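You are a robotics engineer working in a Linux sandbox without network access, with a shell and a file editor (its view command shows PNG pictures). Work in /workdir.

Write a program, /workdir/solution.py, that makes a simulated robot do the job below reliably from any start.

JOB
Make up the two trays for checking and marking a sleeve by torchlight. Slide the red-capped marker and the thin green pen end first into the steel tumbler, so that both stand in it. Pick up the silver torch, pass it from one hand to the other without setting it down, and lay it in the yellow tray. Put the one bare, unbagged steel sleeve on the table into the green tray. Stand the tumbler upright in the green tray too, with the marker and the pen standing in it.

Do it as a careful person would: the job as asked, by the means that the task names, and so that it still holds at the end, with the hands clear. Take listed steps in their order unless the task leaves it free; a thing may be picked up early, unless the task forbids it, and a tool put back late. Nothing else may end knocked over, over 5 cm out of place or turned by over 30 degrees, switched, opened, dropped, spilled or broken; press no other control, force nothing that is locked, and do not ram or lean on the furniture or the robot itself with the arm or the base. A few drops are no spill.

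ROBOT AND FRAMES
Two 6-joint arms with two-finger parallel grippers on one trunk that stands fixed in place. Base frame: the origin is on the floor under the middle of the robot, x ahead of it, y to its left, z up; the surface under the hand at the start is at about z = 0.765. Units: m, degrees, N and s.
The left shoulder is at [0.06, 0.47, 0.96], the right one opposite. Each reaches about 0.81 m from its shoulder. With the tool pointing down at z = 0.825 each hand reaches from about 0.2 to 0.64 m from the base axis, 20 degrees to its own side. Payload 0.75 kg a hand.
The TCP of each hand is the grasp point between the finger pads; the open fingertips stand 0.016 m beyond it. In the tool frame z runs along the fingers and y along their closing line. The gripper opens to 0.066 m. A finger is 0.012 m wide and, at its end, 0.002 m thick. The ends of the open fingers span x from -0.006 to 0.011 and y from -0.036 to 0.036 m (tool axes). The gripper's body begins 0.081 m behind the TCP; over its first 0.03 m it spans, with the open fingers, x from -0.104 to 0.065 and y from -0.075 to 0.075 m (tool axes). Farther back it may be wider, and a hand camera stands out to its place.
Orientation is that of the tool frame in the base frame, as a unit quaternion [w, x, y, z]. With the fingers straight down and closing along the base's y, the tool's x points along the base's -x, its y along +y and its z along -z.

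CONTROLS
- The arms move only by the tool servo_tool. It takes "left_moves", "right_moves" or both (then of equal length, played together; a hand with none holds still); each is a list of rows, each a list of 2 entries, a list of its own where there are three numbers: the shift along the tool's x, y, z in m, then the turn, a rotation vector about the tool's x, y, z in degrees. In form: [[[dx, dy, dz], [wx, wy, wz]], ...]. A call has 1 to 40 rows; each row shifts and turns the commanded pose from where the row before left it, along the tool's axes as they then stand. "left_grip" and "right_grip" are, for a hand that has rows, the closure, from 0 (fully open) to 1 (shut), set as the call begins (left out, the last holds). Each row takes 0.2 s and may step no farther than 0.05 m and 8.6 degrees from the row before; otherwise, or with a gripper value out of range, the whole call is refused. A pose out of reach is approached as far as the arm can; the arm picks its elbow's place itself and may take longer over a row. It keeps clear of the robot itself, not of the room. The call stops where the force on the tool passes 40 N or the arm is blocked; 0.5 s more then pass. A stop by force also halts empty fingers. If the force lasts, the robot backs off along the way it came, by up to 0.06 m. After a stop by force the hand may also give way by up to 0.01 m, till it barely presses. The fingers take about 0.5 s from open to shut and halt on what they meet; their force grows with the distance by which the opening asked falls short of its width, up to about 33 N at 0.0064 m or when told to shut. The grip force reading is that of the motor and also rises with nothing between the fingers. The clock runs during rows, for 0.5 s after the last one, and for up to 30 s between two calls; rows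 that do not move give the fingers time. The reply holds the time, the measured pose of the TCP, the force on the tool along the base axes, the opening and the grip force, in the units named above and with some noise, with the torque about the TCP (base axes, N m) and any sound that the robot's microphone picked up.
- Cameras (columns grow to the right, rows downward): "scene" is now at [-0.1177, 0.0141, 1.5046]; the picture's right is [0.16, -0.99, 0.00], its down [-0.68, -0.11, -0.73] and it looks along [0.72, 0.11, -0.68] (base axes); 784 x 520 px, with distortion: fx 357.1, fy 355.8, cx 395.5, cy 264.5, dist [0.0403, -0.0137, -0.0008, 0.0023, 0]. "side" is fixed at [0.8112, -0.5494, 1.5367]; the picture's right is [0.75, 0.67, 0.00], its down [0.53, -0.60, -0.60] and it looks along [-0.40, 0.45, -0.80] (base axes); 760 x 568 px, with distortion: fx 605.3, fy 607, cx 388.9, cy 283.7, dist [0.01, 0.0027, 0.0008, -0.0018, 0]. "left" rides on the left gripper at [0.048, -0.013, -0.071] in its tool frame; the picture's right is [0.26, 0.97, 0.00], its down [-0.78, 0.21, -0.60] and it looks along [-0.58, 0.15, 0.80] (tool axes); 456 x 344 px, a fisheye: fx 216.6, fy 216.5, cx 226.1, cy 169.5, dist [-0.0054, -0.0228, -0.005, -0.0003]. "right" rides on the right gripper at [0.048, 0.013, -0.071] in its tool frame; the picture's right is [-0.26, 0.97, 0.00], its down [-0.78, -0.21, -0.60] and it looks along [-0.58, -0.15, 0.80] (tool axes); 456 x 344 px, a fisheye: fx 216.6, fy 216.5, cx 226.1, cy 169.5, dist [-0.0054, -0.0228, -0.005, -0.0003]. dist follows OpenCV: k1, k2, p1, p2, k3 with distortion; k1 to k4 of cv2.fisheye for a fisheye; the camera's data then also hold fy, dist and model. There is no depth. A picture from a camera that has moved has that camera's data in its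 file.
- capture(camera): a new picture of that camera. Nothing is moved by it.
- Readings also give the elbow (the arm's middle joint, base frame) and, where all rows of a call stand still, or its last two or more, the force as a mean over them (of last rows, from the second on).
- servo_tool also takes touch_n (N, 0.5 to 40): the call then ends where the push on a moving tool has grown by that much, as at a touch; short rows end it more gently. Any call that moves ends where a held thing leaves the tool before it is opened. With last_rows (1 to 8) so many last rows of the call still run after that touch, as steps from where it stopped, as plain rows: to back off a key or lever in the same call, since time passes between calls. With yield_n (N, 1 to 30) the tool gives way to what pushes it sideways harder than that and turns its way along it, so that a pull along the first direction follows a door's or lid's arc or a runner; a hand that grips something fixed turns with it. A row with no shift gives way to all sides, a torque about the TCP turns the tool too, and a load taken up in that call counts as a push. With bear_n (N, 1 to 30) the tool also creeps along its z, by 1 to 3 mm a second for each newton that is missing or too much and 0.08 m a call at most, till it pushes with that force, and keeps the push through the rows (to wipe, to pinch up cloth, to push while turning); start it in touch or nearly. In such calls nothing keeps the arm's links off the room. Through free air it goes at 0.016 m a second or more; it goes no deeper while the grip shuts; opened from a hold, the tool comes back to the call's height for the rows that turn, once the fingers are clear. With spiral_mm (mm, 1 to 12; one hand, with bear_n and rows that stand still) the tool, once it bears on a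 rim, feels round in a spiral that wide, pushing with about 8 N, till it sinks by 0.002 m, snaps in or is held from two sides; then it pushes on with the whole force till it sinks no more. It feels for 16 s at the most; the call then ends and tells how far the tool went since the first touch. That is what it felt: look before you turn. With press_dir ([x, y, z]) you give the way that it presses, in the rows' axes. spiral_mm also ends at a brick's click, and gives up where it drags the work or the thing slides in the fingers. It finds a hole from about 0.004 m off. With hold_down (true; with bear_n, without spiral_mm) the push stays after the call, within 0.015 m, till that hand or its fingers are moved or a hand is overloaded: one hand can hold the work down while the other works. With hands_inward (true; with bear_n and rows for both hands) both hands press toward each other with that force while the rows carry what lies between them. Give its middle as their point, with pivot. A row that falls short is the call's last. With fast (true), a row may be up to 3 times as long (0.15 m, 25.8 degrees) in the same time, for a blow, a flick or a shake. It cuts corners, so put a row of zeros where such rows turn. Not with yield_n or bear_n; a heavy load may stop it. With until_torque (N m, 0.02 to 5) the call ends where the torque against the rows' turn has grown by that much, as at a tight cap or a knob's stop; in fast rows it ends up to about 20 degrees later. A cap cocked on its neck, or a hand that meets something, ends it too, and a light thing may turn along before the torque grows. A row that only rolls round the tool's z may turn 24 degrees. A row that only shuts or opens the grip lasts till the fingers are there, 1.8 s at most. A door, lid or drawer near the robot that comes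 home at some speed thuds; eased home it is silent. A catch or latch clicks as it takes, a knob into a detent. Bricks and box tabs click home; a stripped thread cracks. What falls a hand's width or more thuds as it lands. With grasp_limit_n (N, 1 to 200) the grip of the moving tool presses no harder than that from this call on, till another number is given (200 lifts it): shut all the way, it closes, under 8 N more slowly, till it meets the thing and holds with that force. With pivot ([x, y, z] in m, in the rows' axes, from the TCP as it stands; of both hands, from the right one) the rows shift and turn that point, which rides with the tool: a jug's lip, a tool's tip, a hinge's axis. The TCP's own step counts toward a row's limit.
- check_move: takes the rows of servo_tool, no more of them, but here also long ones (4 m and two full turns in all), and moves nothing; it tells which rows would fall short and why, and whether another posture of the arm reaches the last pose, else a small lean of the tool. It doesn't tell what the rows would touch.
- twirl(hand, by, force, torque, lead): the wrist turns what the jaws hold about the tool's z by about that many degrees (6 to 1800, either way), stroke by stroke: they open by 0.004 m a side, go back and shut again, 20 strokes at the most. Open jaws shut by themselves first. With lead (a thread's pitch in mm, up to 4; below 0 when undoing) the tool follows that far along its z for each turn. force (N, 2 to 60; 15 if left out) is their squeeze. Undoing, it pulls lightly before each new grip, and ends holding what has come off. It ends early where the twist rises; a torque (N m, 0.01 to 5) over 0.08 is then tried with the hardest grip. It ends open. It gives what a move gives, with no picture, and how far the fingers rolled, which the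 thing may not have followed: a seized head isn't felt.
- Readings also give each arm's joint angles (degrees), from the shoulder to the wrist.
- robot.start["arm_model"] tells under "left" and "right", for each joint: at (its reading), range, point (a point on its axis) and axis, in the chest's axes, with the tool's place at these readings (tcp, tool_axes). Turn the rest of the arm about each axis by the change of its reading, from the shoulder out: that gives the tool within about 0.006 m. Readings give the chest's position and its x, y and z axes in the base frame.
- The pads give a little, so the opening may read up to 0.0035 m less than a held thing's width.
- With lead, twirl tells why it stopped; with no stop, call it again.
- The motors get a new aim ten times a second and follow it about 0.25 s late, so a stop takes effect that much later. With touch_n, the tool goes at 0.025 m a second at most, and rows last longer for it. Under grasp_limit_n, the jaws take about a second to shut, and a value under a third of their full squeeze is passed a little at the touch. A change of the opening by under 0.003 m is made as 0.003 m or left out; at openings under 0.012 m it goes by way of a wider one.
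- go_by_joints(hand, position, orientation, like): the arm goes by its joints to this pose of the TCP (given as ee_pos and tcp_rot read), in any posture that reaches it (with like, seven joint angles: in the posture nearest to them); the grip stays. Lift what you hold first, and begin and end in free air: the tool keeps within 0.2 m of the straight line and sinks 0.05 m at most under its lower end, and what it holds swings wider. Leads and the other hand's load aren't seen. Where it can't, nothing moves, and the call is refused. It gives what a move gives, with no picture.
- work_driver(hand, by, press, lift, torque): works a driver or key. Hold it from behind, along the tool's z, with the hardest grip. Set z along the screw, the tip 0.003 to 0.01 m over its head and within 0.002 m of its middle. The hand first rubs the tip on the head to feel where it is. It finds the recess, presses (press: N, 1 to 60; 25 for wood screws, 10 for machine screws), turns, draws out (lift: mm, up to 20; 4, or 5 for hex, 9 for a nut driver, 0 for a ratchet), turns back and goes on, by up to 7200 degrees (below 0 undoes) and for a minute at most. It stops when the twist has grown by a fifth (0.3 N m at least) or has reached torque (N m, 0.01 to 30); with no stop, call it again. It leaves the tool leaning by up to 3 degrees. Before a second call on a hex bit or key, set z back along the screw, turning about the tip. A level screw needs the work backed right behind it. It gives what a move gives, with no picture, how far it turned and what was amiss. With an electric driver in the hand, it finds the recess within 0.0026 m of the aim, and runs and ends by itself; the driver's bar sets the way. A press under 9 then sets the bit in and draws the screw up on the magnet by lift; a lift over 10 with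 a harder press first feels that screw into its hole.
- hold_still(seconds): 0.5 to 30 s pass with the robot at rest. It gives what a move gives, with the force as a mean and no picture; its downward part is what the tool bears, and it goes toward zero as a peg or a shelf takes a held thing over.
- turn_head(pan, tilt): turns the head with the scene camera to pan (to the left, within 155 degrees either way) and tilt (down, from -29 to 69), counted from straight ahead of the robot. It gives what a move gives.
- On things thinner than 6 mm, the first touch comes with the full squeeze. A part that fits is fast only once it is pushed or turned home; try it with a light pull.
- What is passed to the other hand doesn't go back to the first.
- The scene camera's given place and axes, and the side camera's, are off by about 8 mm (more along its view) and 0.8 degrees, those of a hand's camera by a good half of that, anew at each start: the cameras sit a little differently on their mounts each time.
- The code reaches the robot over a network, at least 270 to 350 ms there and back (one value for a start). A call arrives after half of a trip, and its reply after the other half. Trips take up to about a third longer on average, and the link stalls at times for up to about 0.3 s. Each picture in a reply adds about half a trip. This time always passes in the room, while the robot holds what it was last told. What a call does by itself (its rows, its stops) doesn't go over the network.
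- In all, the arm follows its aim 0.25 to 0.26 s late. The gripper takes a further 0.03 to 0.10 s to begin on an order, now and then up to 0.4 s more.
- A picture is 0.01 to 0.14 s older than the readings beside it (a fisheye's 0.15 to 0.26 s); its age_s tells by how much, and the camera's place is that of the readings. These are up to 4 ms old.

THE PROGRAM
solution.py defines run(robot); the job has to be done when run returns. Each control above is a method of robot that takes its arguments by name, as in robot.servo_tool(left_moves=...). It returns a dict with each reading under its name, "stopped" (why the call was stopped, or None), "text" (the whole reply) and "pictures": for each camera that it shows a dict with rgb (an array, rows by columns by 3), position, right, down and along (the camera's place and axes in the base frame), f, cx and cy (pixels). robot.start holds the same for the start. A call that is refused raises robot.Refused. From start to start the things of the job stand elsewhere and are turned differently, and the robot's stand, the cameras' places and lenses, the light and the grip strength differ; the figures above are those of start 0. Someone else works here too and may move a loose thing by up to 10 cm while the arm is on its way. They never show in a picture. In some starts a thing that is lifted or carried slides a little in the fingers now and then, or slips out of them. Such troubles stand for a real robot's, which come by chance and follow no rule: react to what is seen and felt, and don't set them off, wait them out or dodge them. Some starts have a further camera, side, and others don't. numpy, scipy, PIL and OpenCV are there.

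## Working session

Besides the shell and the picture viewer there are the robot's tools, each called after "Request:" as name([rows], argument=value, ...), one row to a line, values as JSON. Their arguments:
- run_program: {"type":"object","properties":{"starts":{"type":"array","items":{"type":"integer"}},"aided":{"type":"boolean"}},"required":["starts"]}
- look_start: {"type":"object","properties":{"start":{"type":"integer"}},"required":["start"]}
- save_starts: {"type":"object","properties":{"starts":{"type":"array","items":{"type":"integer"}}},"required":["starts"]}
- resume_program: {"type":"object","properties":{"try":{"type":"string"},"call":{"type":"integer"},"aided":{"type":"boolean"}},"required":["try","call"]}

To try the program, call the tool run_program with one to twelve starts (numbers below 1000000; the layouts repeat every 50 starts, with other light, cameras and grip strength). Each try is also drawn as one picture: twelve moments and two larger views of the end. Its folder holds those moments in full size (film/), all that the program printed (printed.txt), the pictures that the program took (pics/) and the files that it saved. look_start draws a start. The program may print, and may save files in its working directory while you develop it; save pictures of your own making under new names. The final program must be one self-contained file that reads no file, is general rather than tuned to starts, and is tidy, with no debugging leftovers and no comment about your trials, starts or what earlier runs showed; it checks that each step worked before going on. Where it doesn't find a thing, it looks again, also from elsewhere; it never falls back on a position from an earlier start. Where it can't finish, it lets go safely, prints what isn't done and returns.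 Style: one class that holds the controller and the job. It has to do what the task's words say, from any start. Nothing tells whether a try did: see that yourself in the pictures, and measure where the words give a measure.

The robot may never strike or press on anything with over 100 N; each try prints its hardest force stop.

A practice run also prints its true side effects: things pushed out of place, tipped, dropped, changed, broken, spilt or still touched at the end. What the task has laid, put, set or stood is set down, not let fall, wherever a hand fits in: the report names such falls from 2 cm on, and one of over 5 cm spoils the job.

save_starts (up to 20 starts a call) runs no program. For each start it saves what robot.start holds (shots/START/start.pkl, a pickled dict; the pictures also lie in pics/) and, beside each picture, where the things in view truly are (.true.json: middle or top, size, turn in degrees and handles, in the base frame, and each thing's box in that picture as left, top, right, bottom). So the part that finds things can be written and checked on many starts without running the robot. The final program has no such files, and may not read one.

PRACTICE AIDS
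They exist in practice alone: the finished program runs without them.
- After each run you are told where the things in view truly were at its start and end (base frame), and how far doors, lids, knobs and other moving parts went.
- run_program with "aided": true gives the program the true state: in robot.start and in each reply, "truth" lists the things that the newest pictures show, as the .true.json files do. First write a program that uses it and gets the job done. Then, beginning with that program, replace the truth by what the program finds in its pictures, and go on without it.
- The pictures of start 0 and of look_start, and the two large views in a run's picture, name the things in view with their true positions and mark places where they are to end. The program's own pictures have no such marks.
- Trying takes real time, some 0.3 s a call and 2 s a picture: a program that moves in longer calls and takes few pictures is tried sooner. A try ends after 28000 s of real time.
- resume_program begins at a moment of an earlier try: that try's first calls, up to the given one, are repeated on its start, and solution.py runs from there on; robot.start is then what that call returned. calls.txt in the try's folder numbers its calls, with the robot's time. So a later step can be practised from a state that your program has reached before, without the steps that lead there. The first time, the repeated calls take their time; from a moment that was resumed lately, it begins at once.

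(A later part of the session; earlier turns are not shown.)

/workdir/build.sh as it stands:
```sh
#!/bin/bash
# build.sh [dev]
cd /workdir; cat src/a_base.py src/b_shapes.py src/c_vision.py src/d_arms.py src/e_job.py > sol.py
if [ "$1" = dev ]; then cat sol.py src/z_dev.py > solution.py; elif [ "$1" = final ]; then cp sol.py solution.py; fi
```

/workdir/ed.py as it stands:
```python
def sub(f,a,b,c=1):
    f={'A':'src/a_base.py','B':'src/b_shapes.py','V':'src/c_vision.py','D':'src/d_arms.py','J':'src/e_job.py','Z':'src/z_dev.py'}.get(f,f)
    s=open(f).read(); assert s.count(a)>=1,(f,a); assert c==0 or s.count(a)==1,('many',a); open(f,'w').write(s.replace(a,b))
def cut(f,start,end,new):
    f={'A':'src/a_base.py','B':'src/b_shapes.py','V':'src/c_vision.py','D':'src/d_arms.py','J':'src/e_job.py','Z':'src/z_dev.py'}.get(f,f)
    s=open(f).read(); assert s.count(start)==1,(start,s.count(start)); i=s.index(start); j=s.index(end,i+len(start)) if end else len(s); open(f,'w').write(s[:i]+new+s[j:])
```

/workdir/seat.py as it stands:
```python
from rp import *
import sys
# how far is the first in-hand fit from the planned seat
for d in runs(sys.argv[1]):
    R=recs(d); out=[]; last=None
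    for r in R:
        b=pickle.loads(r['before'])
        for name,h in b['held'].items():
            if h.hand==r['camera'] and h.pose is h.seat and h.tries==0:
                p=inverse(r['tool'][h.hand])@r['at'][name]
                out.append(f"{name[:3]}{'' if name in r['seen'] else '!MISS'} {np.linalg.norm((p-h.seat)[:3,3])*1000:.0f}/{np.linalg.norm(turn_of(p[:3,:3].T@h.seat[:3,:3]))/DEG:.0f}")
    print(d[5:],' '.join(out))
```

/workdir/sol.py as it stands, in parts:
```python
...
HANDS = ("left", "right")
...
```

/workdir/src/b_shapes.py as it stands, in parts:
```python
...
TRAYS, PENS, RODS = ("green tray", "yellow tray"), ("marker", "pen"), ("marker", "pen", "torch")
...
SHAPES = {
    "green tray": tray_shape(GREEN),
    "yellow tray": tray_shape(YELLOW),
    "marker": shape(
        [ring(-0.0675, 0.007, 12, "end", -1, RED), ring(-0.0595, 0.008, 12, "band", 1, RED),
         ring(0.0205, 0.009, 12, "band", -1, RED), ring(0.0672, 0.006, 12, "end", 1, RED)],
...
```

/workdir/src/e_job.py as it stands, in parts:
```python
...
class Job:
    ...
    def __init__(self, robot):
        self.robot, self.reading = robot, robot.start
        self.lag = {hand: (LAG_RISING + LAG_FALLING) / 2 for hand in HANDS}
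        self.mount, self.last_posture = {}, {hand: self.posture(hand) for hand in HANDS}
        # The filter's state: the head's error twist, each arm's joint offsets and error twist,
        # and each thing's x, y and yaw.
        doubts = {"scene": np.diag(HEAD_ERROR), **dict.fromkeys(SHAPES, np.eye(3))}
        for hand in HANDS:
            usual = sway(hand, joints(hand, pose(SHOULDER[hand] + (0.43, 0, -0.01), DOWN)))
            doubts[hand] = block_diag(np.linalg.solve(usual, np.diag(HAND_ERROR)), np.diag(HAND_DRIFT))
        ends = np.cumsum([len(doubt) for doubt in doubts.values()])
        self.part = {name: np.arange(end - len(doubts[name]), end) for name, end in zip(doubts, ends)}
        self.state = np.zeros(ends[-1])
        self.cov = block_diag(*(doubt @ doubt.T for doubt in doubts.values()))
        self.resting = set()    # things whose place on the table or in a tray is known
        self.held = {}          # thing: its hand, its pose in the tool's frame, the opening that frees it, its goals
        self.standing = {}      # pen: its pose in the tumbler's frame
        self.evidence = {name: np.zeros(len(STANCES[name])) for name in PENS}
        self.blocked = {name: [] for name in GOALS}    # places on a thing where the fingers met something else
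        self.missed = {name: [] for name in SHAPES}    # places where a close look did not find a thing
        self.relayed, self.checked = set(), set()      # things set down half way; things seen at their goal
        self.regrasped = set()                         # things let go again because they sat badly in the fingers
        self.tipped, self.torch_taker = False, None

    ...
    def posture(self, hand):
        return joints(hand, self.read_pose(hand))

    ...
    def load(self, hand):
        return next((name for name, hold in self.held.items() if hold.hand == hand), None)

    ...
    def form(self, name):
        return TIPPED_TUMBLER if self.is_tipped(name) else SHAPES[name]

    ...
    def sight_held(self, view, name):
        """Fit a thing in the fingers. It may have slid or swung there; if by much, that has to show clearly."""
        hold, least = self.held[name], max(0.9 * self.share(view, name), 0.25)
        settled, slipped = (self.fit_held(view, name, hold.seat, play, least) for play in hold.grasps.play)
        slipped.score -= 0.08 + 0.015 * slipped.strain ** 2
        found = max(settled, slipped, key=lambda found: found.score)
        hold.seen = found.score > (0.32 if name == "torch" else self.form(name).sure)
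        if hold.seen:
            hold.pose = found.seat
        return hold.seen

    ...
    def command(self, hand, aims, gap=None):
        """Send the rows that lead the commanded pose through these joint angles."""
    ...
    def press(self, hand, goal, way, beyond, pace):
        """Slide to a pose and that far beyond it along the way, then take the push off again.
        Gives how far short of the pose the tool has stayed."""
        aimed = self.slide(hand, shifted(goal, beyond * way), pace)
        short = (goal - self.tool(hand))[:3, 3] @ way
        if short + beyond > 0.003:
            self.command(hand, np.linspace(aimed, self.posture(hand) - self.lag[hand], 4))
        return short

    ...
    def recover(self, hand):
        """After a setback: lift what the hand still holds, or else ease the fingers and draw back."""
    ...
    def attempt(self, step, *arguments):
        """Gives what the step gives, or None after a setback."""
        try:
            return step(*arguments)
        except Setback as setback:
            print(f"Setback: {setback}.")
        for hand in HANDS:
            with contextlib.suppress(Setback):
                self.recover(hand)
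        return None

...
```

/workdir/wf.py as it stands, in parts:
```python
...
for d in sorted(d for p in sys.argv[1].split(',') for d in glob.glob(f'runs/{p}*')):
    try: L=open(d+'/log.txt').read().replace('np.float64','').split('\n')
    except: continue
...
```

```bash
cd /workdir && for d in runs/02[1-5]*; do grep -B1 "RECOVER.*stopped" $d/log.txt | grep -v "^--" | sed -e 's/np.float64//g; s/, /,/g; s/(the readings.*//; s/hand): the force on the tool passed its limit//' | cut -c1-170 | sed "s|^|${d:5} |"; done; python seat.py 024,025 | tail -20
```

```text
022_start67 [83] slide right [0.433,-0.45,0.851] err [1.5,-0.8,-2.6] [0.1,-0.1,-0.3] q [3.0,16.0,113.0,-0.0,51.0,8.0] F [-4.5,0.0,0.2] w 0.0 17.0
022_start67 [83] RECOVER the right hand was stopped in row 7 (right hand): the held thing left the tool; the commanded pose is now the measured one
023_start79 [187] travel left [0.56,0.162,0.914] err [10.2,-185.5,-3.4] [5.7,-22.4,-79.4] q [-46.0,52.0,44.0,7.0,41.0,-19.0] F [-3.4,3.9,1.5] w 0.006 28.0
023_start79 [187] RECOVER the left hand was stopped in row 3 (left  at 40 N 
023_start85 [125] travel left [0.519,0.045,0.913] err [-1.3,-1.2,3.0] [-0.0,0.5,-0.7] q [-55.0,45.0,57.0,42.0,61.0,-80.0] F [-10.9,16.0,-3.2] w 0.0 25.6
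023_start85 [125] RECOVER the left hand was stopped in row 11 (left hand): the held thing left the tool; the commanded pose is now the measured one
024_start101 [42] travel right [0.374,0.094,0.957] err [-10.1,-247.0,-46.2] [-68.7,56.3,49.1] q [53.0,33.0,73.0,-15.0,93.0,-25.0] F [-1.0,-1.3,0.2] w 0.0 22.9
024_start101 [42] RECOVER the right hand was stopped in row 10 (right hand): the held thing left the tool; the commanded pose is now the measured one
024_start101 [56] slide right [0.361,-0.17,0.832] err [-0.8,-1.4,-0.2] [-0.4,0.3,0.1] q [39.0,19.0,114.0,21.0,35.0,125.0] F [-1.6,-2.4,-1.2] w 0.0 24.4
024_start101 [56] RECOVER the right hand was stopped in row 8 (right hand): the held thing left the tool; the commanded pose is now the measured one
024_start103 [37] slide right [0.348,-0.269,0.832] err [0.6,-0.7,1.7] [0.2,-0.0,-0.1] q [27.0,11.0,126.0,24.0,39.0,94.0] F [3.2,-0.5,1.5] w 0.0 25.9
024_start103 [37] RECOVER the right hand was stopped in row 8 (right hand): the held thing left the tool; the commanded pose is now the measured one
024_start104 [40] slide left [0.351,-0.076,0.836] err [-0.1,2.4,-3.4] [0.8,0.6,0.3] q [-66.0,56.0,45.0,14.0,67.0,111.0] F [7.7,-16.9,0.8] w 0.0 26.0
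024_start104 [40] RECOVER the left hand was stopped in row 9 (left hand): the held thing left the tool; the commanded pose is now the measured one
024_start105 [102] travel left [0.524,0.249,0.853] err [4.1,-181.4,18.7] [-1.6,0.4,-37.6] q [-44.0,39.0,73.0,8.0,37.0,-7.0] F [-9.5,8.9,-1.9] w 0.0 17.5
024_start105 [102] RECOVER the left hand was stopped in row 5 (left hand): the held thing left the tool; the commanded pose is now the measured one
024_start105 [120] slide left [0.577,0.024,0.846] err [-4.0,3.4,-29.3] [1.9,2.2,0.1] q [-40.0,54.0,60.0,-16.0,29.0,-153.0] F [-1.1,1.1,-0.8] w 0.0042 22.0
024_start105 [120] RECOVER the left hand was stopped in row 6 (left  at 40 N 
024_start105 [123] travel left [0.357,0.015,0.847] err [-0.1,1.3,-4.3] [0.4,0.1,-0.2] q [-45.0,41.0,81.0,-46.0,59.0,-76.0] F [-4.5,5.7,-0.7] w 0.0 16.1
024_start105 [123] RECOVER the left hand was stopped in row 17 (left hand): the held thing left the tool; the commanded pose is now the measured one
024_start105 [167] travel left [0.496,0.16,0.952] err [177.6,-45.4,-41.8] [4.7,-9.5,-74.0] q [-34.0,54.0,42.0,15.0,43.0,154.0] F [-10.2,7.3,0.7] w 0.0069 22.1
024_start105 [167] RECOVER the left hand was stopped in row 3 (left  at 40 N 
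024_start107 [37] pressed right [0.383,-0.118,0.78] err [-0.1,-0.0,3.3] [0.0,0.0,-0.2] q [47.0,51.0,65.0,0.0,82.0,-4.0] F [3.7,3.7,9.6] w 0.0357 0.0
024_start107 [38] RECOVER the right hand was stopped in row 1 (right  at 40 N 
025_start114 [31] slide right [0.427,-0.139,0.831] err [-1.1,-0.9,-5.3] [-0.4,0.6,0.1] q [39.0,28.0,99.0,12.0,37.0,157.0] F [3.6,3.0,-0.1] w 0.0 21.7
025_start114 [31] RECOVER the right hand was stopped in row 9 (right hand): the held thing left the tool; the commanded pose is now the measured one
025_start119 [44] slide right [0.402,-0.18,0.83] err [-1.3,-0.2,-4.9] [-0.2,0.7,-0.1] q [46.0,36.0,85.0,-13.0,72.0,-43.0] F [2.8,3.7,0.5] w 0.0 25.4
025_start119 [44] RECOVER the right hand was stopped in row 9 (right hand): the held thing left the tool; the commanded pose is now the measured one
025_start79 [11] pressed right [0.337,-0.19,0.782] err [-0.7,0.8,-1.8] [-0.1,-0.0,0.5] q [40.0,22.0,122.0,27.0,25.0,120.0] F [-11.8,-10.4,8.3] w 0.0443 1.1
025_start79 [12] RECOVER the right hand was stopped in row 1 (right  at 40 N 
025_start79 [25] pressed right [0.336,-0.188,0.782] err [0.6,0.1,-0.6] [0.1,-0.3,0.2] q [43.0,24.0,117.0,11.0,33.0,137.0] F [-10.7,-13.4,15.0] w 0.0442 1.0
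025_start79 [26] RECOVER the right hand was stopped in row 1 (right  at 40 N 
024_start104 mar 2/2 pen 3/1 tor 5/1 tor 4/1 sle 2/3 tum 8/4
024_start105 mar 2/1 pen 3/2 tor 4/0 tor 6/2 sle 5/2 sle 4/3 tum 5/1 tum 4/1
024_start106 mar 5/2 pen 6/3 tor 2/0 tor 6/3 sle 2/1 tum 3/2
024_start107 mar 1/2 pen 2/3 tor 4/1 tor 2/4 sle 5/1 tum 5/2 tum 3/1
024_start108 mar 2/2 pen 2/2 tor 7/1 tor 2/3 sle 5/2 tum 3/1
024_start109 mar 3/1 pen 3/3 pen!MISS 0/0 tor 5/0 tor 6/3 sle 3/1 tum 1/1
024_start110 mar 3/2 pen 4/4 tor 1/1 tor 6/1 sle 3/1 tum 2/1
024_start111 mar 3/2 pen 1/0 tor 2/1 tor 3/2 sle 2/1 tum 2/1
025_start100 mar 5/1 pen 2/1 tor 3/0 tor 3/0 sle 5/2 tum 7/4 tum 2/0
025_start109 mar 5/2 pen 1/3 tor 2/1 tor 4/2 sle 4/3 tum 3/1
025_start112 mar 2/3 pen 1/1 tor 4/1 tor 2/1 sle 3/2 tum 6/2
025_start113 mar 2/3 pen 3/3 pen 1/1 tor 3/0 tor 4/1 sle 3/3 tum 2/2
025_start114 mar 4/2 mar 2/2 pen 1/2 tor 1/2 tor 6/1 sle 4/2 tum 7/2
025_start115 mar 2/3 pen 2/2 tor 3/1 tor 5/2 sle 6/3 tum 23/24 tum 11/2
025_start116 mar 4/3 pen 1/2 pen 2/0 tor 5/0 tor 5/3 sle 3/0 tum 6/2
025_start117 mar 2/2 pen 6/4 tor 2/2 tor 3/1 sle 1/2 tum 4/1
025_start118 mar 4/1 pen 1/1 tor 3/0 tor 3/1 sle 3/2 tum 4/2
025_start119 mar 2/4 pen 3/5 pen 1/3 tor 6/1 tor 6/2 sle 4/3 tum 4/2
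025_start120 mar 3/2 pen 2/1 tor 4/1 tor 3/2 sle 2/1 tum 10/7 tum 1/1
025_start79 mar 4/2 pen 4/0 tor 6/1 tor 9/2 sle 4/2 tum 12/2
```

```bash
cd /workdir && rm -rf src_old6 && cp -r src src_old6 && python - <<'E'
from ed import *
sub('J','''        if short + beyond > 0.003:
            self.command(hand, np.linspace(aimed, self.posture(hand) - self.lag[hand], 4))
''','''        self.command(hand, np.linspace(aimed, self.posture(hand) - self.lag[hand], 4))
''')
sub('J','''        slipped.score -= 0.08 + 0.015 * slipped.strain ** 2
        found = max(settled, slipped, key=lambda found: found.score)
        hold.seen = found.score > (0.32 if name == "torch" else self.form(name).sure)
''','''        sure = SHAPES[name].sure if name in PENS else 0.3
        slipped.score -= 0.08 + (0.05 if settled.score > sure else 0.015) * slipped.strain ** 2
        found = max(settled, slipped, key=lambda found: found.score)
        hold.seen = found.score > sure
''')
sub('J','''        for hand in HANDS:
            with contextlib.suppress(Setback):
                self.recover(hand)
''','''        for hand in sorted(HANDS, key=lambda hand: bool(self.load(hand))):
            with contextlib.suppress(Setback):
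                self.recover(hand)
''')
sub('J','''        """Gives what the step gives, or None after a setback."""''','''        """Gives what the step gives, or None after a setback. From that, an empty hand draws back first."""''')
E
./build.sh dev; awk 'length>120' src/[a-e]*.py; sed -n 105,160p src/b_shapes.py
```

```text
OPEN_FINGERS = shape(finger_edges(-1) + finger_edges(1))
SHAPES = {
    "green tray": tray_shape(GREEN),
    "yellow tray": tray_shape(YELLOW),
    "marker": shape(
        [ring(-0.0675, 0.007, 12, "end", -1, RED), ring(-0.0595, 0.008, 12, "band", 1, RED),
         ring(0.0205, 0.009, 12, "band", -1, RED), ring(0.0672, 0.006, 12, "end", 1, RED)],
        flank((-0.058, 0.0085), (0.019, 0.0085), 9) + flank((0.02, 0.009), (0.066, 0.009), 7, RED),
        spots(axial(0.027, 0.061, 8), RED, 0.35) + spots(axial(-0.0645, -0.0625, 2), RED, 0.1)
        + spots(axial(-0.045, 0.008, 4), RED, -0.2),
        walls=[(-0.0675, SOLID, 0.0085), (0.0675, SOLID, 0.009)], lie=(0.009, 0.0), cue=(RED, 0.04),
        sure=(0.4, 0.42)),
    "tumbler": shape(
        [ring(TUMBLER_HEIGHT, 0.037, 44, "rim"), ring(0.002, 0.026, 20, "end", -1, slope=0.11)],
        flank((0.004, 0.027), (0.080, 0.033), 9),
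        spots(0.026 * circle(10) + TUMBLER_HEIGHT * UP, STEEL, -0.15),
        spots(0.02 * circle(6) + 0.04 * UP, BUSY, -0.3),
        walls=TUMBLER_WALLS, period=0, cue=(BUSY, 0.045), sure=(0.35, 0.4)),
    "torch": shape(
        [ring(-0.083, 0.013, 14, "end", -1), ring(-0.063, 0.0145, 10, "band"), ring(0.054, 0.0215, 10, "band"),
         ring(0.063, 0.022, 14, "band"), ring(0.082, 0.022, 18, "rim")] + switch_edges(),
        flank((-0.083, 0.0148), (0.024, 0.0142), 14) + flank((0.024, 0.0142), (0.044, 0.0215), 3)
        + flank((0.044, 0.0215), (0.082, 0.022), 5),
        spots(axial(0.002, 0.009, 3, -0.0162), DARK, 0.08),
        spots(axial(-0.07, 0.07, 5), STEEL, -0.3)
        + spots(axial(-0.07, -0.015, 5, -0.009), BRIGHT, 0.06) + spots(axial(0.03, 0.072, 4, -0.013), BRIGHT, 0.06)
        + spots(axial(-0.1, 0.1, 5, ys=(-0.036, 0.036)), BUSY, -0.1)
        + spots(axial(-0.102, 0.107, 2, ys=(-0.016, 0, 0.016)), BUSY, -0.15),
        walls=[(-0.0835, SOLID, 0.0148), (0.024, SOLID, 0.0142), (0.044, SOLID, 0.0215), (0.0835, SOLID, 0.022)],
        lie=(0.0187, 3 * DEG), cue=(BUSY, 0.012), sure=(0.25, 0.2)),
    "sleeve": shape(
        [ring(0.035, 0.033, 36, "rim"), ring(0.0, 0.033, 28, "end", -1), ring(0.020, 0.021, 24, "bore", slope=0.6)],
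        flank((0.0, 0.033), (0.035, 0.033), 3),
        telling=spots(0.027 * circle(6) + 0.03 * UP, STEEL, -0.3) + spots(0.008 * circle(6) + 0.022 * UP, BUSY, -0.3)
        + spots(0.008 * circle(6) + 0.022 * UP, BRIGHT, -0.3) + spots(0.052 * circle(12) + 0.017 * UP, BUSY, -0.2),
        walls=[(0, 0.021, 0.033), (0.020, 0.021, 0.033), (0.035, 0.028, 0.033)], period=0, cue=(BUSY, 0.03),
        sure=(0.35, 0.25)),
    "pen": shape(
        [ring(-0.061, 0.0035, 8, "end", -1, GREEN), ring(0.020, 0.005, 10, "band", 1, GREEN),
         ring(0.053, 0.0045, 10, "band", 1, DARK), ring(-0.0125, 0.005, 8, "band", 1, GREEN),
         ring(-0.0105, 0.005, 8, "band", -1, GREEN)],
        flank((-0.06, 0.005), (0.02, 0.005), 11, GREEN) + flank((0.02, 0.005), (0.053, 0.005), 5, DARK),
        spots(axial(-0.057, 0.016, 10), GREEN, 0.25) + spots(axial(0.026, 0.048, 4), DARK, 0.1)
        + spots(axial(-0.05, 0.05, 3, ys=(-0.014, 0.014)), GREEN, -0.3) + spots(axial(0.028, 0.07, 4), GREEN, -0.15),
        walls=[(-0.071, SOLID, 0.003), (-0.06, SOLID, 0.0055), (0.053, SOLID, 0.005), (0.071, SOLID, 0.001)],
        lie=(0.005, 0.0), cue=(GREEN, 0.015), sure=(0.3, 0.33)),
}
TIPPED_TUMBLER = shape(
    [ring(TUMBLER_HEIGHT, 0.037, 32, "rim"), ring(0.001, 0.026, 24, "rim", -1, slope=0.11)],
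    flank((0.004, 0.027), (0.080, 0.033), 18), telling=spots(axial(0.01, 0.06, 3), STEEL, -0.3),
    walls=TUMBLER_WALLS, lie=(0.0268, 5.9 * DEG), cue=(BUSY, 0.04), sure=(0.45, 0.57))
# Stretches of the pens, about 6 mm each: place on the axis, tint and weight (below zero if the tint has ended).
STRIPES = {
    "marker": np.vstack([vec(np.linspace(0.024, 0.065, 8), RED, 1), vec((-0.065, -0.061), RED, 1.5),
                         vec(np.linspace(-0.055, 0.016, 12), BRIGHT, 0.6),
```

Request:
run_program(starts=[79,120,121,122,123,124,125,126,127,128,129,130], aided=true)

```text
start 79: the program ran to its end; ended at 415 s after 162 calls; force stops 0; side effects: none; picture: runs/026_start79/film.png
truly, at the start (base frame, m): marker pen middle [0.342, -0.144, 0.774], turned -102.0 degrees; tumbler top [0.543, -0.051, 0.769], turned -126.0 degrees; pen middle [0.398, -0.321, 0.77], turned 11.0 degrees; torch middle [0.363, 0.155, 0.787], turned 54.0 degrees; yellow sample tray top [0.562, -0.259, 0.767], turned 99.0 degrees; bare steel sleeve middle [0.421, -0.047, 0.782], turned 163.0 degrees; green bore-ok tray top [0.541, 0.137, 0.767], turned -84.0 degrees; steel tumbler middle [0.543, -0.051, 0.814], turned -126.0 degrees; green bore-ok tray middle [0.541, 0.137, 0.782], turned -84.0 degrees; yellow sample tray middle [0.562, -0.259, 0.782], turned 99.0 degrees
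truly, at the end (base frame, m): marker pen middle [0.537, 0.202, 0.839], turned 141.0 degrees; tumbler top [0.541, 0.185, 0.773], turned -42.0 degrees; pen middle [0.544, 0.172, 0.835], turned -56.0 degrees; torch middle [0.585, -0.25, 0.787], turned 100.0 degrees; yellow sample tray top [0.563, -0.255, 0.767], turned 98.0 degrees; bare steel sleeve middle [0.551, 0.093, 0.786], turned -135.0 degrees; green bore-ok tray top [0.541, 0.137, 0.767], turned -84.0 degrees; steel tumbler middle [0.541, 0.185, 0.818], turned -42.0 degrees; lid middle [0.5, -0.77, 1.013], turned 90.0 degrees; green water bottle middle [0.5, -0.77, 0.891], turned 90.0 degrees
Done: both trays are made up.

start 120: the program ran to its end; ended at 659 s after 283 calls; force stops 0; side effects: none; picture: runs/026_start120/film.png
truly, at the start (base frame, m): marker pen middle [0.396, -0.182, 0.774], turned 89.0 degrees; tumbler top [0.602, -0.015, 0.769], turned -155.0 degrees; pen middle [0.461, -0.207, 0.77], turned -112.0 degrees; torch middle [0.385, 0.225, 0.787], turned -56.0 degrees; yellow sample tray top [0.57, -0.2, 0.767], turned 90.0 degrees; bare steel sleeve middle [0.426, -0.002, 0.782], turned -173.0 degrees; green bore-ok tray top [0.56, 0.22, 0.767], turned 90.0 degrees; steel tumbler middle [0.602, -0.015, 0.814], turned -155.0 degrees; green bore-ok tray middle [0.56, 0.22, 0.782], turned 90.0 degrees; yellow sample tray middle [0.57, -0.2, 0.782], turned 90.0 degrees
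truly, at the end (base frame, m): marker pen middle [0.569, 0.268, 0.838], turned 92.0 degrees; tumbler top [0.562, 0.259, 0.773], turned 172.0 degrees; pen middle [0.55, 0.272, 0.837], turned 178.0 degrees; torch middle [0.566, -0.21, 0.785], turned 91.0 degrees; yellow sample tray top [0.57, -0.207, 0.767], turned 90.0 degrees; bare steel sleeve middle [0.564, 0.175, 0.786], turned -140.0 degrees; green bore-ok tray top [0.56, 0.22, 0.767], turned 90.0 degrees; steel tumbler middle [0.562, 0.259, 0.818], turned 172.0 degrees; lid middle [0.5, -0.72, 1.013], turned 90.0 degrees; green water bottle middle [0.5, -0.72, 0.891], turned 90.0 degrees
Setback: the right hand closed to 0.011 m on the tumbler.
Setback: the right hand closed to 0.010 m on the tumbler.
Not done: the pen is not seen in the tumbler.

start 121: the program ran to its end; ended at 841 s after 344 calls; force stops 0; side effects: none; picture: runs/026_start121/film.png
truly, at the start (base frame, m): marker pen middle [0.362, -0.234, 0.774], turned -88.0 degrees; tumbler top [0.636, -0.065, 0.769], turned 0.0 degrees; pen middle [0.519, -0.27, 0.77], turned 84.0 degrees; torch middle [0.422, 0.101, 0.787], turned 102.0 degrees; yellow sample tray top [0.62, -0.25, 0.767], turned 90.0 degrees; bare steel sleeve middle [0.48, -0.123, 0.782], turned -7.0 degrees; green bore-ok tray top [0.604, 0.119, 0.767], turned -87.0 degrees; steel tumbler middle [0.636, -0.065, 0.814], turned 0.0 degrees; green bore-ok tray middle [0.604, 0.119, 0.782], turned -87.0 degrees; yellow sample tray middle [0.62, -0.25, 0.782], turned 90.0 degrees
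truly, at the end (base frame, m): marker pen middle [0.6, 0.076, 0.838], turned -151.0 degrees; tumbler top [0.61, 0.077, 0.773], turned 93.0 degrees; pen middle [0.604, 0.06, 0.839], turned 44.0 degrees; torch middle [0.64, -0.259, 0.787], turned 92.0 degrees; yellow sample tray top [0.617, -0.255, 0.767], turned 89.0 degrees; bare steel sleeve middle [0.606, 0.162, 0.786], turned 113.0 degrees; green bore-ok tray top [0.605, 0.12, 0.767], turned -87.0 degrees; steel tumbler middle [0.61, 0.077, 0.818], turned 93.0 degrees; lid middle [0.55, -0.77, 1.013], turned 90.0 degrees
Setback: the right hand closed to 0.018 m on the tumbler.
Setback: the right hand closed to 0.015 m on the tumbler.
Setback: the left hand was stopped in row 13 (left hand): the held thing left the tool; the commanded pose is now the measured one.
Setback: the right hand was stopped in row 9 (right hand): the held thing left the tool; the commanded pose is now the measured one.
Setback: the right hand was stopped in row 9 (right hand): the held thing left the tool; the commanded pose is now the measured one.
Setback: the tumbler does not sit in the left hand as planned.
Done: both trays are made up.

start 122: the program ran to its end; ended at 478 s after 194 calls; force stops 0; side effects: none; picture: runs/026_start122/film.png
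truly, at the start (base frame, m): marker pen middle [0.395, -0.073, 0.774], turned 168.0 degrees; tumbler top [0.568, 0.001, 0.769], turned -122.0 degrees; pen middle [0.359, -0.188, 0.77], turned -85.0 degrees; torch middle [0.384, 0.193, 0.787], turned 47.0 degrees; yellow sample tray top [0.571, -0.217, 0.767], turned 88.0 degrees; bare steel sleeve middle [0.335, 0.039, 0.782], turned -52.0 degrees; green bore-ok tray top [0.545, 0.233, 0.767], turned 83.0 degrees; steel tumbler middle [0.568, 0.001, 0.814], turned -122.0 degrees; green bore-ok tray middle [0.545, 0.233, 0.782], turned 83.0 degrees; yellow sample tray middle [0.571, -0.217, 0.782], turned 88.0 degrees
truly, at the end (base frame, m): marker pen middle [0.553, 0.175, 0.839], turned 2.0 degrees; tumbler top [0.542, 0.186, 0.773], turned -154.0 degrees; pen middle [0.533, 0.194, 0.835], turned -16.0 degrees; torch middle [0.577, -0.227, 0.786], turned 85.0 degrees; yellow sample tray top [0.571, -0.223, 0.767], turned 88.0 degrees; bare steel sleeve middle [0.553, 0.272, 0.786], turned -12.0 degrees; green bore-ok tray top [0.544, 0.23, 0.767], turned 83.0 degrees; steel tumbler middle [0.542, 0.186, 0.818], turned -154.0 degrees; green water bottle middle [0.5, -0.72, 0.891], turned 90.0 degrees
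Done: both trays are made up.

start 123: the program ran to its end; ended at 434 s after 177 calls; force stops 0; side effects: none; picture: runs/026_start123/film.png
truly, at the start (base frame, m): marker pen middle [0.325, -0.197, 0.774], turned -79.0 degrees; tumbler top [0.583, -0.041, 0.769], turned 175.0 degrees; pen middle [0.464, -0.172, 0.77], turned -80.0 degrees; torch middle [0.403, 0.207, 0.787], turned 46.0 degrees; yellow sample tray top [0.57, -0.2, 0.767], turned 90.0 degrees; bare steel sleeve middle [0.406, -0.013, 0.782], turned 68.0 degrees; green bore-ok tray top [0.56, 0.22, 0.767], turned 90.0 degrees; steel tumbler middle [0.583, -0.041, 0.814], turned 175.0 degrees; yellow sample tray middle [0.57, -0.2, 0.782], turned 90.0 degrees; green bore-ok tray middle [0.56, 0.22, 0.782], turned 90.0 degrees
truly, at the end (base frame, m): marker pen middle [0.574, 0.243, 0.841], turned -122.0 degrees; tumbler top [0.564, 0.261, 0.773], turned -130.0 degrees; pen middle [0.561, 0.251, 0.835], turned 76.0 degrees; torch middle [0.569, -0.21, 0.785], turned 89.0 degrees; yellow sample tray top [0.57, -0.209, 0.767], turned 90.0 degrees; bare steel sleeve middle [0.563, 0.177, 0.786], turned 103.0 degrees; green bore-ok tray top [0.56, 0.22, 0.767], turned 90.0 degrees; steel tumbler middle [0.564, 0.261, 0.818], turned -130.0 degrees; lid middle [0.5, -0.72, 1.013], turned 90.0 degrees; green water bottle middle [0.5, -0.72, 0.891], turned 90.0 degrees
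Done: both trays are made up.

start 124: the program ran to its end; ended at 382 s after 150 calls; force stops 0; side effects: none; picture: runs/026_start124/film.png
truly, at the start (base frame, m): marker pen middle [0.507, -0.216, 0.774], turned 71.0 degrees; tumbler top [0.603, 0.03, 0.769], turned 98.0 degrees; pen middle [0.359, -0.24, 0.77], turned -88.0 degrees; torch middle [0.406, 0.191, 0.787], turned 115.0 degrees; yellow sample tray top [0.62, -0.2, 0.767], turned 90.0 degrees; bare steel sleeve middle [0.439, -0.022, 0.782], turned -68.0 degrees; green bore-ok tray top [0.599, 0.193, 0.767], turned -102.0 degrees; steel tumbler middle [0.603, 0.03, 0.814], turned 98.0 degrees; green bore-ok tray middle [0.599, 0.193, 0.782], turned -102.0 degrees; yellow sample tray middle [0.62, -0.2, 0.782], turned 90.0 degrees
truly, at the end (base frame, m): marker pen middle [0.617, 0.225, 0.84], turned 74.0 degrees; tumbler top [0.62, 0.244, 0.773], turned 167.0 degrees; pen middle [0.629, 0.235, 0.835], turned 106.0 degrees; torch middle [0.631, -0.206, 0.787], turned 93.0 degrees; yellow sample tray top [0.615, -0.204, 0.767], turned 88.0 degrees; bare steel sleeve middle [0.592, 0.152, 0.786], turned -40.0 degrees; green bore-ok tray top [0.599, 0.193, 0.767], turned -102.0 degrees; steel tumbler middle [0.62, 0.244, 0.818], turned 167.0 degrees; lid middle [0.55, -0.72, 1.013], turned 90.0 degrees; green water bottle middle [0.55, -0.72, 0.891], turned 90.0 degrees
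Done: both trays are made up.

start 125: the program ran to its end; ended at 374 s after 156 calls; force stops 0; side effects: none; picture: runs/026_start125/film.png
truly, at the start (base frame, m): marker pen middle [0.465, 0.072, 0.774], turned 96.0 degrees; tumbler top [0.648, 0.148, 0.769], turned -58.0 degrees; pen middle [0.361, -0.001, 0.77], turned 83.0 degrees; torch middle [0.413, 0.298, 0.787], turned 50.0 degrees; yellow sample tray top [0.528, -0.119, 0.767], turned 101.0 degrees; bare steel sleeve middle [0.338, 0.132, 0.782], turned -37.0 degrees; green bore-ok tray top [0.56, 0.32, 0.767], turned 90.0 degrees; steel tumbler middle [0.648, 0.148, 0.814], turned -58.0 degrees; green bore-ok tray middle [0.56, 0.32, 0.782], turned 90.0 degrees; yellow sample tray middle [0.528, -0.119, 0.782], turned 101.0 degrees; bagged steel sleeve middle [0.715, 0.36, 0.785], turned 130.0 degrees; milky bag middle [0.716, 0.378, 0.767]; milky bag middle [0.719, 0.368, 0.766]; light blue rag middle [0.674, 0.613, 0.774], its own corners [[0.724, 0.589, 0.768], [0.745, 0.704, 0.768], [0.592, 0.692, 0.768], [0.582, 0.533, 0.769]], 79% lying open; bagged steel sleeve middle [0.714, -0.089, 0.783], turned -172.0 degrees; bagged steel sleeve middle [0.713, -0.165, 0.783], turned 112.0 degrees
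truly, at the end (base frame, m): marker pen middle [0.562, 0.299, 0.84], turned 109.0 degrees; tumbler top [0.563, 0.283, 0.773], turned 24.0 degrees; pen middle [0.575, 0.289, 0.836], turned 57.0 degrees; torch middle [0.529, -0.131, 0.785], turned 101.0 degrees; yellow sample tray top [0.531, -0.131, 0.767], turned 101.0 degrees; bare steel sleeve middle [0.562, 0.364, 0.786], turned 13.0 degrees; green bore-ok tray top [0.56, 0.32, 0.767], turned 90.0 degrees; steel tumbler middle [0.563, 0.283, 0.818], turned 24.0 degrees; lid middle [0.5, -0.62, 1.013], turned 90.0 degrees; green water bottle middle [0.5, -0.62, 0.891], turned 90.0 degrees; green bore-ok tray middle [0.56, 0.32, 0.782], turned 90.0 degrees
Done: both trays are made up.

start 126: the program ran to its end; ended at 405 s after 155 calls; force stops 0; side effects: none; picture: runs/026_start126/film.png
truly, at the start (base frame, m): marker pen middle [0.453, -0.207, 0.774], turned 68.0 degrees; tumbler top [0.58, 0.024, 0.769], turned -131.0 degrees; pen middle [0.33, -0.267, 0.77], turned -89.0 degrees; torch middle [0.323, 0.135, 0.787], turned 94.0 degrees; yellow sample tray top [0.57, -0.2, 0.767], turned 90.0 degrees; bare steel sleeve middle [0.381, -0.027, 0.782], turned 7.0 degrees; green bore-ok tray top [0.506, 0.204, 0.767], turned 174.0 degrees; steel tumbler middle [0.58, 0.024, 0.814], turned -131.0 degrees; yellow sample tray middle [0.57, -0.2, 0.782], turned 90.0 degrees; green bore-ok tray middle [0.506, 0.204, 0.782], turned 174.0 degrees; bagged steel sleeve middle [0.713, -0.189, 0.783], turned -172.0 degrees; bagged steel sleeve middle [0.713, -0.265, 0.783], turned 112.0 degrees; bagged steel sleeve middle [0.703, -0.345, 0.783], turned 34.0 degrees; bagged steel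 sleeve middle [0.74, -0.115, 0.783], turned -70.0 degrees
truly, at the end (base frame, m): marker pen middle [0.468, 0.192, 0.84], turned 154.0 degrees; tumbler top [0.462, 0.207, 0.773], turned 153.0 degrees; pen middle [0.458, 0.217, 0.836], turned -44.0 degrees; torch middle [0.579, -0.207, 0.785], turned 92.0 degrees; yellow sample tray top [0.57, -0.207, 0.767], turned 90.0 degrees; bare steel sleeve middle [0.55, 0.197, 0.786], turned -10.0 degrees; green bore-ok tray top [0.506, 0.204, 0.767], turned 174.0 degrees; steel tumbler middle [0.462, 0.207, 0.818], turned 153.0 degrees; lid middle [0.5, -0.72, 1.013], turned 90.0 degrees; green water bottle middle [0.5, -0.72, 0.891], turned 90.0 degrees
Done: both trays are made up.

start 127: the program ran to its end; ended at 406 s after 159 calls; force stops 0; side effects: none; picture: runs/026_start127/film.png
truly, at the start (base frame, m): marker pen middle [0.467, -0.146, 0.774], turned -75.0 degrees; tumbler top [0.58, 0.051, 0.769], turned -86.0 degrees; pen middle [0.357, -0.14, 0.77], turned -83.0 degrees; torch middle [0.335, 0.19, 0.787], turned 107.0 degrees; yellow sample tray top [0.57, -0.2, 0.767], turned 90.0 degrees; bare steel sleeve middle [0.379, 0.017, 0.782], turned 58.0 degrees; green bore-ok tray top [0.545, 0.224, 0.767], turned -91.0 degrees; steel tumbler middle [0.58, 0.051, 0.814], turned -86.0 degrees; green bore-ok tray middle [0.545, 0.224, 0.782], turned -91.0 degrees; bagged steel sleeve middle [0.715, 0.26, 0.785], turned 130.0 degrees; milky bag middle [0.716, 0.278, 0.767]; yellow sample tray middle [0.57, -0.2, 0.782], turned 90.0 degrees; milky bag middle [0.719, 0.268, 0.766]
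truly, at the end (base frame, m): marker pen middle [0.531, 0.26, 0.84], turned 12.0 degrees; tumbler top [0.544, 0.266, 0.773], turned -135.0 degrees; pen middle [0.544, 0.251, 0.836], turned 46.0 degrees; torch middle [0.575, -0.209, 0.787], turned 93.0 degrees; yellow sample tray top [0.569, -0.208, 0.767], turned 89.0 degrees; bare steel sleeve middle [0.548, 0.183, 0.786], turned 86.0 degrees; green bore-ok tray top [0.545, 0.224, 0.767], turned -91.0 degrees; steel tumbler middle [0.544, 0.266, 0.818], turned -135.0 degrees; green water bottle middle [0.5, -0.72, 0.891], turned 90.0 degrees
Done: both trays are made up.

start 128: the program ran to its end; ended at 554 s after 227 calls; force stops 0; side effects: none; picture: runs/026_start128/film.png
truly, at the start (base frame, m): marker pen middle [0.441, -0.21, 0.774], turned -90.0 degrees; tumbler top [0.625, -0.083, 0.769], turned 1.0 degrees; pen middle [0.374, -0.253, 0.77], turned -88.0 degrees; torch middle [0.409, 0.115, 0.787], turned 51.0 degrees; yellow sample tray top [0.609, -0.257, 0.767], turned 88.0 degrees; bare steel sleeve middle [0.412, -0.085, 0.782], turned -83.0 degrees; green bore-ok tray top [0.61, 0.17, 0.767], turned 90.0 degrees; steel tumbler middle [0.625, -0.083, 0.814], turned 1.0 degrees; green bore-ok tray middle [0.61, 0.17, 0.782], turned 90.0 degrees; bagged steel sleeve middle [0.765, 0.21, 0.785], turned 130.0 degrees; milky bag middle [0.766, 0.228, 0.767]; milky bag middle [0.769, 0.218, 0.766]
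truly, at the end (base frame, m): marker pen middle [0.63, 0.13, 0.839], turned 39.0 degrees; tumbler top [0.614, 0.126, 0.773], turned 30.0 degrees; pen middle [0.605, 0.119, 0.836], turned 68.0 degrees; torch middle [0.624, -0.267, 0.787], turned 89.0 degrees; yellow sample tray top [0.607, -0.259, 0.767], turned 87.0 degrees; bare steel sleeve middle [0.617, 0.209, 0.786], turned -19.0 degrees; green bore-ok tray top [0.61, 0.17, 0.767], turned 90.0 degrees; steel tumbler middle [0.614, 0.126, 0.818], turned 30.0 degrees
Setback: the right hand was stopped in row 7 (right hand): the held thing left the tool; the commanded pose is now the measured one.
Setback: the sleeve is no longer in the left hand.
Done: both trays are made up.

start 129: the program ran to its end; ended at 379 s after 155 calls; force stops 0; side effects: none; picture: runs/026_start129/film.png
truly, at the start (base frame, m): marker pen middle [0.342, -0.144, 0.774], turned -102.0 degrees; tumbler top [0.543, -0.051, 0.769], turned -126.0 degrees; pen middle [0.398, -0.321, 0.77], turned 11.0 degrees; torch middle [0.363, 0.155, 0.787], turned 54.0 degrees; yellow sample tray top [0.562, -0.259, 0.767], turned 99.0 degrees; bare steel sleeve middle [0.421, -0.047, 0.782], turned 163.0 degrees; green bore-ok tray top [0.541, 0.137, 0.767], turned -84.0 degrees; steel tumbler middle [0.543, -0.051, 0.814], turned -126.0 degrees; yellow sample tray middle [0.562, -0.259, 0.782], turned 99.0 degrees; bagged steel sleeve middle [0.713, -0.315, 0.783], turned 112.0 degrees; bagged steel sleeve middle [0.703, -0.395, 0.783], turned 34.0 degrees; bagged steel sleeve middle [0.713, -0.239, 0.783], turned -172.0 degrees; bagged steel sleeve middle [0.69, -0.475, 0.783], turned 53.0 degrees; bagged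 steel sleeve middle [0.74, -0.165, 0.783], turned -70.0 degrees; bagged steel sleeve middle [0.778, -0.276, 0.783], turned -93.0 degrees; bagged steel sleeve middle [0.775, -0.355, 0.783], turned -129.0 degrees
truly, at the end (base frame, m): marker pen middle [0.549, 0.205, 0.84], turned -81.0 degrees; tumbler top [0.546, 0.189, 0.773], turned -45.0 degrees; pen middle [0.549, 0.176, 0.836], turned -50.0 degrees; torch middle [0.567, -0.266, 0.787], turned 102.0 degrees; yellow sample tray top [0.56, -0.263, 0.767], turned 99.0 degrees; bare steel sleeve middle [0.552, 0.093, 0.786], turned -153.0 degrees; green bore-ok tray top [0.541, 0.137, 0.767], turned -84.0 degrees; steel tumbler middle [0.546, 0.189, 0.818], turned -45.0 degrees; lid middle [0.5, -0.77, 1.013], turned 90.0 degrees; green water bottle middle [0.5, -0.77, 0.891], turned 90.0 degrees
Done: both trays are made up.

start 130: the program ran to its end; ended at 390 s after 158 calls; force stops 0; side effects: none; picture: runs/026_start130/film.png
truly, at the start (base frame, m): marker pen middle [0.431, -0.276, 0.774], turned -95.0 degrees; tumbler top [0.537, 0.034, 0.769], turned -40.0 degrees; pen middle [0.332, -0.159, 0.77], turned 74.0 degrees; torch middle [0.364, 0.197, 0.787], turned -177.0 degrees; yellow sample tray top [0.553, -0.216, 0.767], turned -108.0 degrees; bare steel sleeve middle [0.371, 0.031, 0.782], turned 60.0 degrees; green bore-ok tray top [0.56, 0.22, 0.767], turned 90.0 degrees; steel tumbler middle [0.537, 0.034, 0.814], turned -40.0 degrees; yellow sample tray middle [0.553, -0.216, 0.782], turned -108.0 degrees; green bore-ok tray middle [0.56, 0.22, 0.782], turned 90.0 degrees
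truly, at the end (base frame, m): marker pen middle [0.578, 0.266, 0.84], turned 55.0 degrees; tumbler top [0.563, 0.26, 0.773], turned -3.0 degrees; pen middle [0.553, 0.251, 0.835], turned -121.0 degrees; torch middle [0.556, -0.205, 0.787], turned 78.0 degrees; yellow sample tray top [0.555, -0.209, 0.767], turned -108.0 degrees; bare steel sleeve middle [0.564, 0.178, 0.786], turned 105.0 degrees; green bore-ok tray top [0.56, 0.22, 0.767], turned 90.0 degrees; steel tumbler middle [0.563, 0.26, 0.818], turned -3.0 degrees; green water bottle middle [0.5, -0.72, 0.891], turned 90.0 degrees
Done: both trays are made up.
```

```bash
cd /workdir && grep -n "=====\|RECOVER" runs/026_start120/log.txt | cut -c1-120; grep "pen \|LOOK" runs/026_start120/log.txt | sed -e 's/np.float64//g; s/, /,/g; s/  */ /g; s/ d \[.*//' | awk '{n=substr($1,2)+0} n>=130' | paste -sd' ' | sed 's/ \(\[[0-9]*\] LOOK\)/\n\1/g' | cut -c1-170
```

```text
9:[3] ===== marker 60 21 9.6
70:[29] ===== pen 219 30 87.1
135:[55] ===== torch 330 36 152.9
229:[98] ===== sleeve 486 46 256.7
298:[123] ===== tumbler 581 54 307.1
333:[134] RECOVER the right hand closed to 0.011 m on the tumbler
379:[151] RECOVER the right hand closed to 0.010 m on the tumbler
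584:[230] ===== pen 977 87 547.9
[139] LOOK scene ('tumbler','green tray') [139] pen MISS [] 0.1 est-true [4.1,-3.0,-1.2] tilt 104
[141] LOOK right ('tumbler',) [141] pen ok [] 3.11 est-true [4.2,-1.2,-1.6] tilt 104
[143] LOOK right ('tumbler',) [143] pen ok [] 1.98 est-true [-0.3,-5.1,0.9] tilt 104
[145] LOOK right ('tumbler',) [145] pen MISS [] 0.72 est-true [0.9,-5.2,0.9] tilt 104
[156] LOOK scene ('tumbler','green tray') [156] pen MISS [] 0.0 est-true [-0.8,-20.2,-3.0] tilt 105
[158] LOOK right ('tumbler',) [158] pen ok [] 6.17 est-true [6.2,-0.9,-5.1] tilt 105
[160] LOOK right ('tumbler',) [160] pen ok [] 4.16 est-true [-3.6,3.0,0.3] tilt 105
[167] LOOK right () [167] pen MISS [] 1.8 est-true [6.9,10.3,-0.1] tilt 101
[170] LOOK right () [170] pen MISS [] 0.02 est-true [5.2,9.7,12.1] tilt 101
[179] LOOK scene ('tumbler','green tray') [179] pen MISS [] 0.6 est-true [8.7,5.3,1.0] tilt 99
[181] LOOK left ('tumbler',) [181] pen ok [] 2.22 est-true [5.5,-2.6,-3.9] tilt 99
[183] LOOK left ('tumbler',) [183] pen ok [] 2.21 est-true [4.9,13.9,3.3] tilt 99
[185] LOOK left ('tumbler',) [185] pen ok [] 2.04 est-true [4.6,8.4,1.6] tilt 99
[192] LOOK left () [192] pen MISS [] 0.81 est-true [-1.1,3.4,3.4] tilt 103
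[194] LOOK left () [194] pen MISS [] 0.78 est-true [-0.7,3.1,2.4] tilt 102
[196] LOOK left ('green tray','tumbler') [196] pen MISS [] 1.01 est-true [-1.9,3.2,1.3] tilt 112
[206] LOOK scene ('tumbler','green tray') [206] pen MISS [] 0.7 est-true [-6.1,1.3,1.8] tilt 105
[207] LOOK scene ('green tray','yellow tray') [207] pen MISS [] 0.87 est-true [-0.5,-1.7,-1.1] tilt 105
[209] LOOK left ('tumbler','pen') [209] pen MISS [] 0.04 est-true [1.4,-0.9,-1.1] tilt 105
[211] LOOK left ('tumbler','pen') [211] pen MISS [] 0.79 est-true [3.2,-0.3,-1.1] tilt 105
[213] LOOK scene ('pen',) [213] pen MISS [] 0.64 est-true [2.3,-0.7,-1.1] tilt 105
[215] LOOK scene ('pen',) [215] pen MISS [(0.03,0.27,0.0),(0.01,0.24,0.0)] 1.66 est-true [1.8,-1.1,-1.1] tilt 105
[217] LOOK scene ('pen',) [217] pen MISS [] 0.5 est-true [1.4,-1.3,-1.1] tilt 105
[219] LOOK left ('pen',) [219] pen MISS [] est-true [1.4,-1.3,-1.1] tilt 105
[221] LOOK left ('pen',) [221] pen MISS [] 0.11 est-true [1.3,-1.4,-1.1] tilt 105
[223] LOOK left ('pen',) [223] pen MISS [] est-true [1.3,-1.4,-1.1] tilt 105
[226] LOOK right ('pen',) [226] pen MISS [] est-true [1.3,-1.4,-1.1] tilt 105
[228] LOOK right ('pen',) [228] pen MISS [] est-true [1.4,-1.3,-1.1] tilt 105
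[230] LOOK right ('pen',) [230] pen MISS [] est-true [1.4,-1.3,-1.1] tilt 105 [230] ===== pen 977 87 547.9
[233] LOOK scene ('pen','tumbler') [233] pen MISS [(-0.0,0.34,0.6)] 0.63 est-true [-3.0,-5.5,-0.9] tilt 105
[235] LOOK left ('tumbler','pen') [235] pen MISS [(0.04,0.19,0.0),(0.0,0.05,0.0)] 0.09 est-true [-1.0,-5.8,-0.9] tilt 105
[237] LOOK left ('tumbler','pen') [237] pen MISS [] 0.92 est-true [-10.3,-0.3,5.5] tilt 105
[239] LOOK scene ('pen',) [239] pen MISS [] 0.66 est-true [0.7,-3.9,-1.2] tilt 105
[241] LOOK scene ('pen',) [241] pen MISS [(0.04,0.18,0.0)] 1.57 est-true [0.3,-4.1,-1.2] tilt 105
[243] LOOK scene ('pen',) [243] pen MISS [] 0.14 est-true [-0.1,-4.1,-1.2] tilt 105
[245] LOOK left ('pen',) [245] pen MISS [] est-true [-0.1,-4.1,-1.2] tilt 105
[247] LOOK left ('pen',) [247] pen MISS [] 0.03 est-true [0.1,-3.7,-1.2] tilt 105
[249] LOOK left ('pen',) [249] pen MISS [] est-true [0.1,-3.7,-1.2] tilt 105
[252] LOOK right ('pen',) [252] pen MISS [] est-true [0.1,-3.7,-1.2] tilt 105
[254] LOOK right ('pen',) [254] pen MISS [] est-true [0.1,-3.6,-1.2] tilt 105
[256] LOOK right ('pen',) [256] pen MISS [] est-true [0.1,-3.6,-1.2] tilt 105
[259] LOOK scene ('pen','tumbler') [259] pen MISS [(0.03,0.37,0.0)] 0.27 est-true [-1.0,-3.6,-1.2] tilt 105
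[261] LOOK left ('tumbler','pen') [261] pen MISS [] 0.01 est-true [1.1,-3.9,-1.2] tilt 105
[263] LOOK left ('tumbler','pen') [263] pen MISS [] 0.62 est-true [2.8,-2.2,-1.2] tilt 105
[265] LOOK scene ('pen',) [265] pen MISS [(0.04,0.26,0.0)] 0.27 est-true [2.1,-2.4,-1.2] tilt 105
[267] LOOK scene ('pen',) [267] pen MISS [(-0.0,0.18,0.0),(0.05,0.27,0.0)] 1.65 est-true [1.7,-2.9,-1.2] tilt 105
[269] LOOK scene ('pen',) [269] pen MISS [] 0.49 est-true [1.4,-3.0,-1.2] tilt 105
[271] LOOK left ('pen',) [271] pen MISS [] est-true [1.4,-3.0,-1.2] tilt 105
[273] LOOK left ('pen',) [273] pen MISS [] 0.73 est-true [1.4,-2.8,-1.2] tilt 105
[275] LOOK left ('pen',) [275] pen MISS [] est-true [1.4,-2.8,-1.2] tilt 105
[278] LOOK right ('pen',) [278] pen MISS [] est-true [1.4,-2.8,-1.2] tilt 105
[280] LOOK right ('pen',) [280] pen MISS [] est-true [1.4,-2.7,-1.2] tilt 105
[282] LOOK right ('pen',) [282] pen MISS [] est-true [1.4,-2.7,-1.2] tilt 105
```

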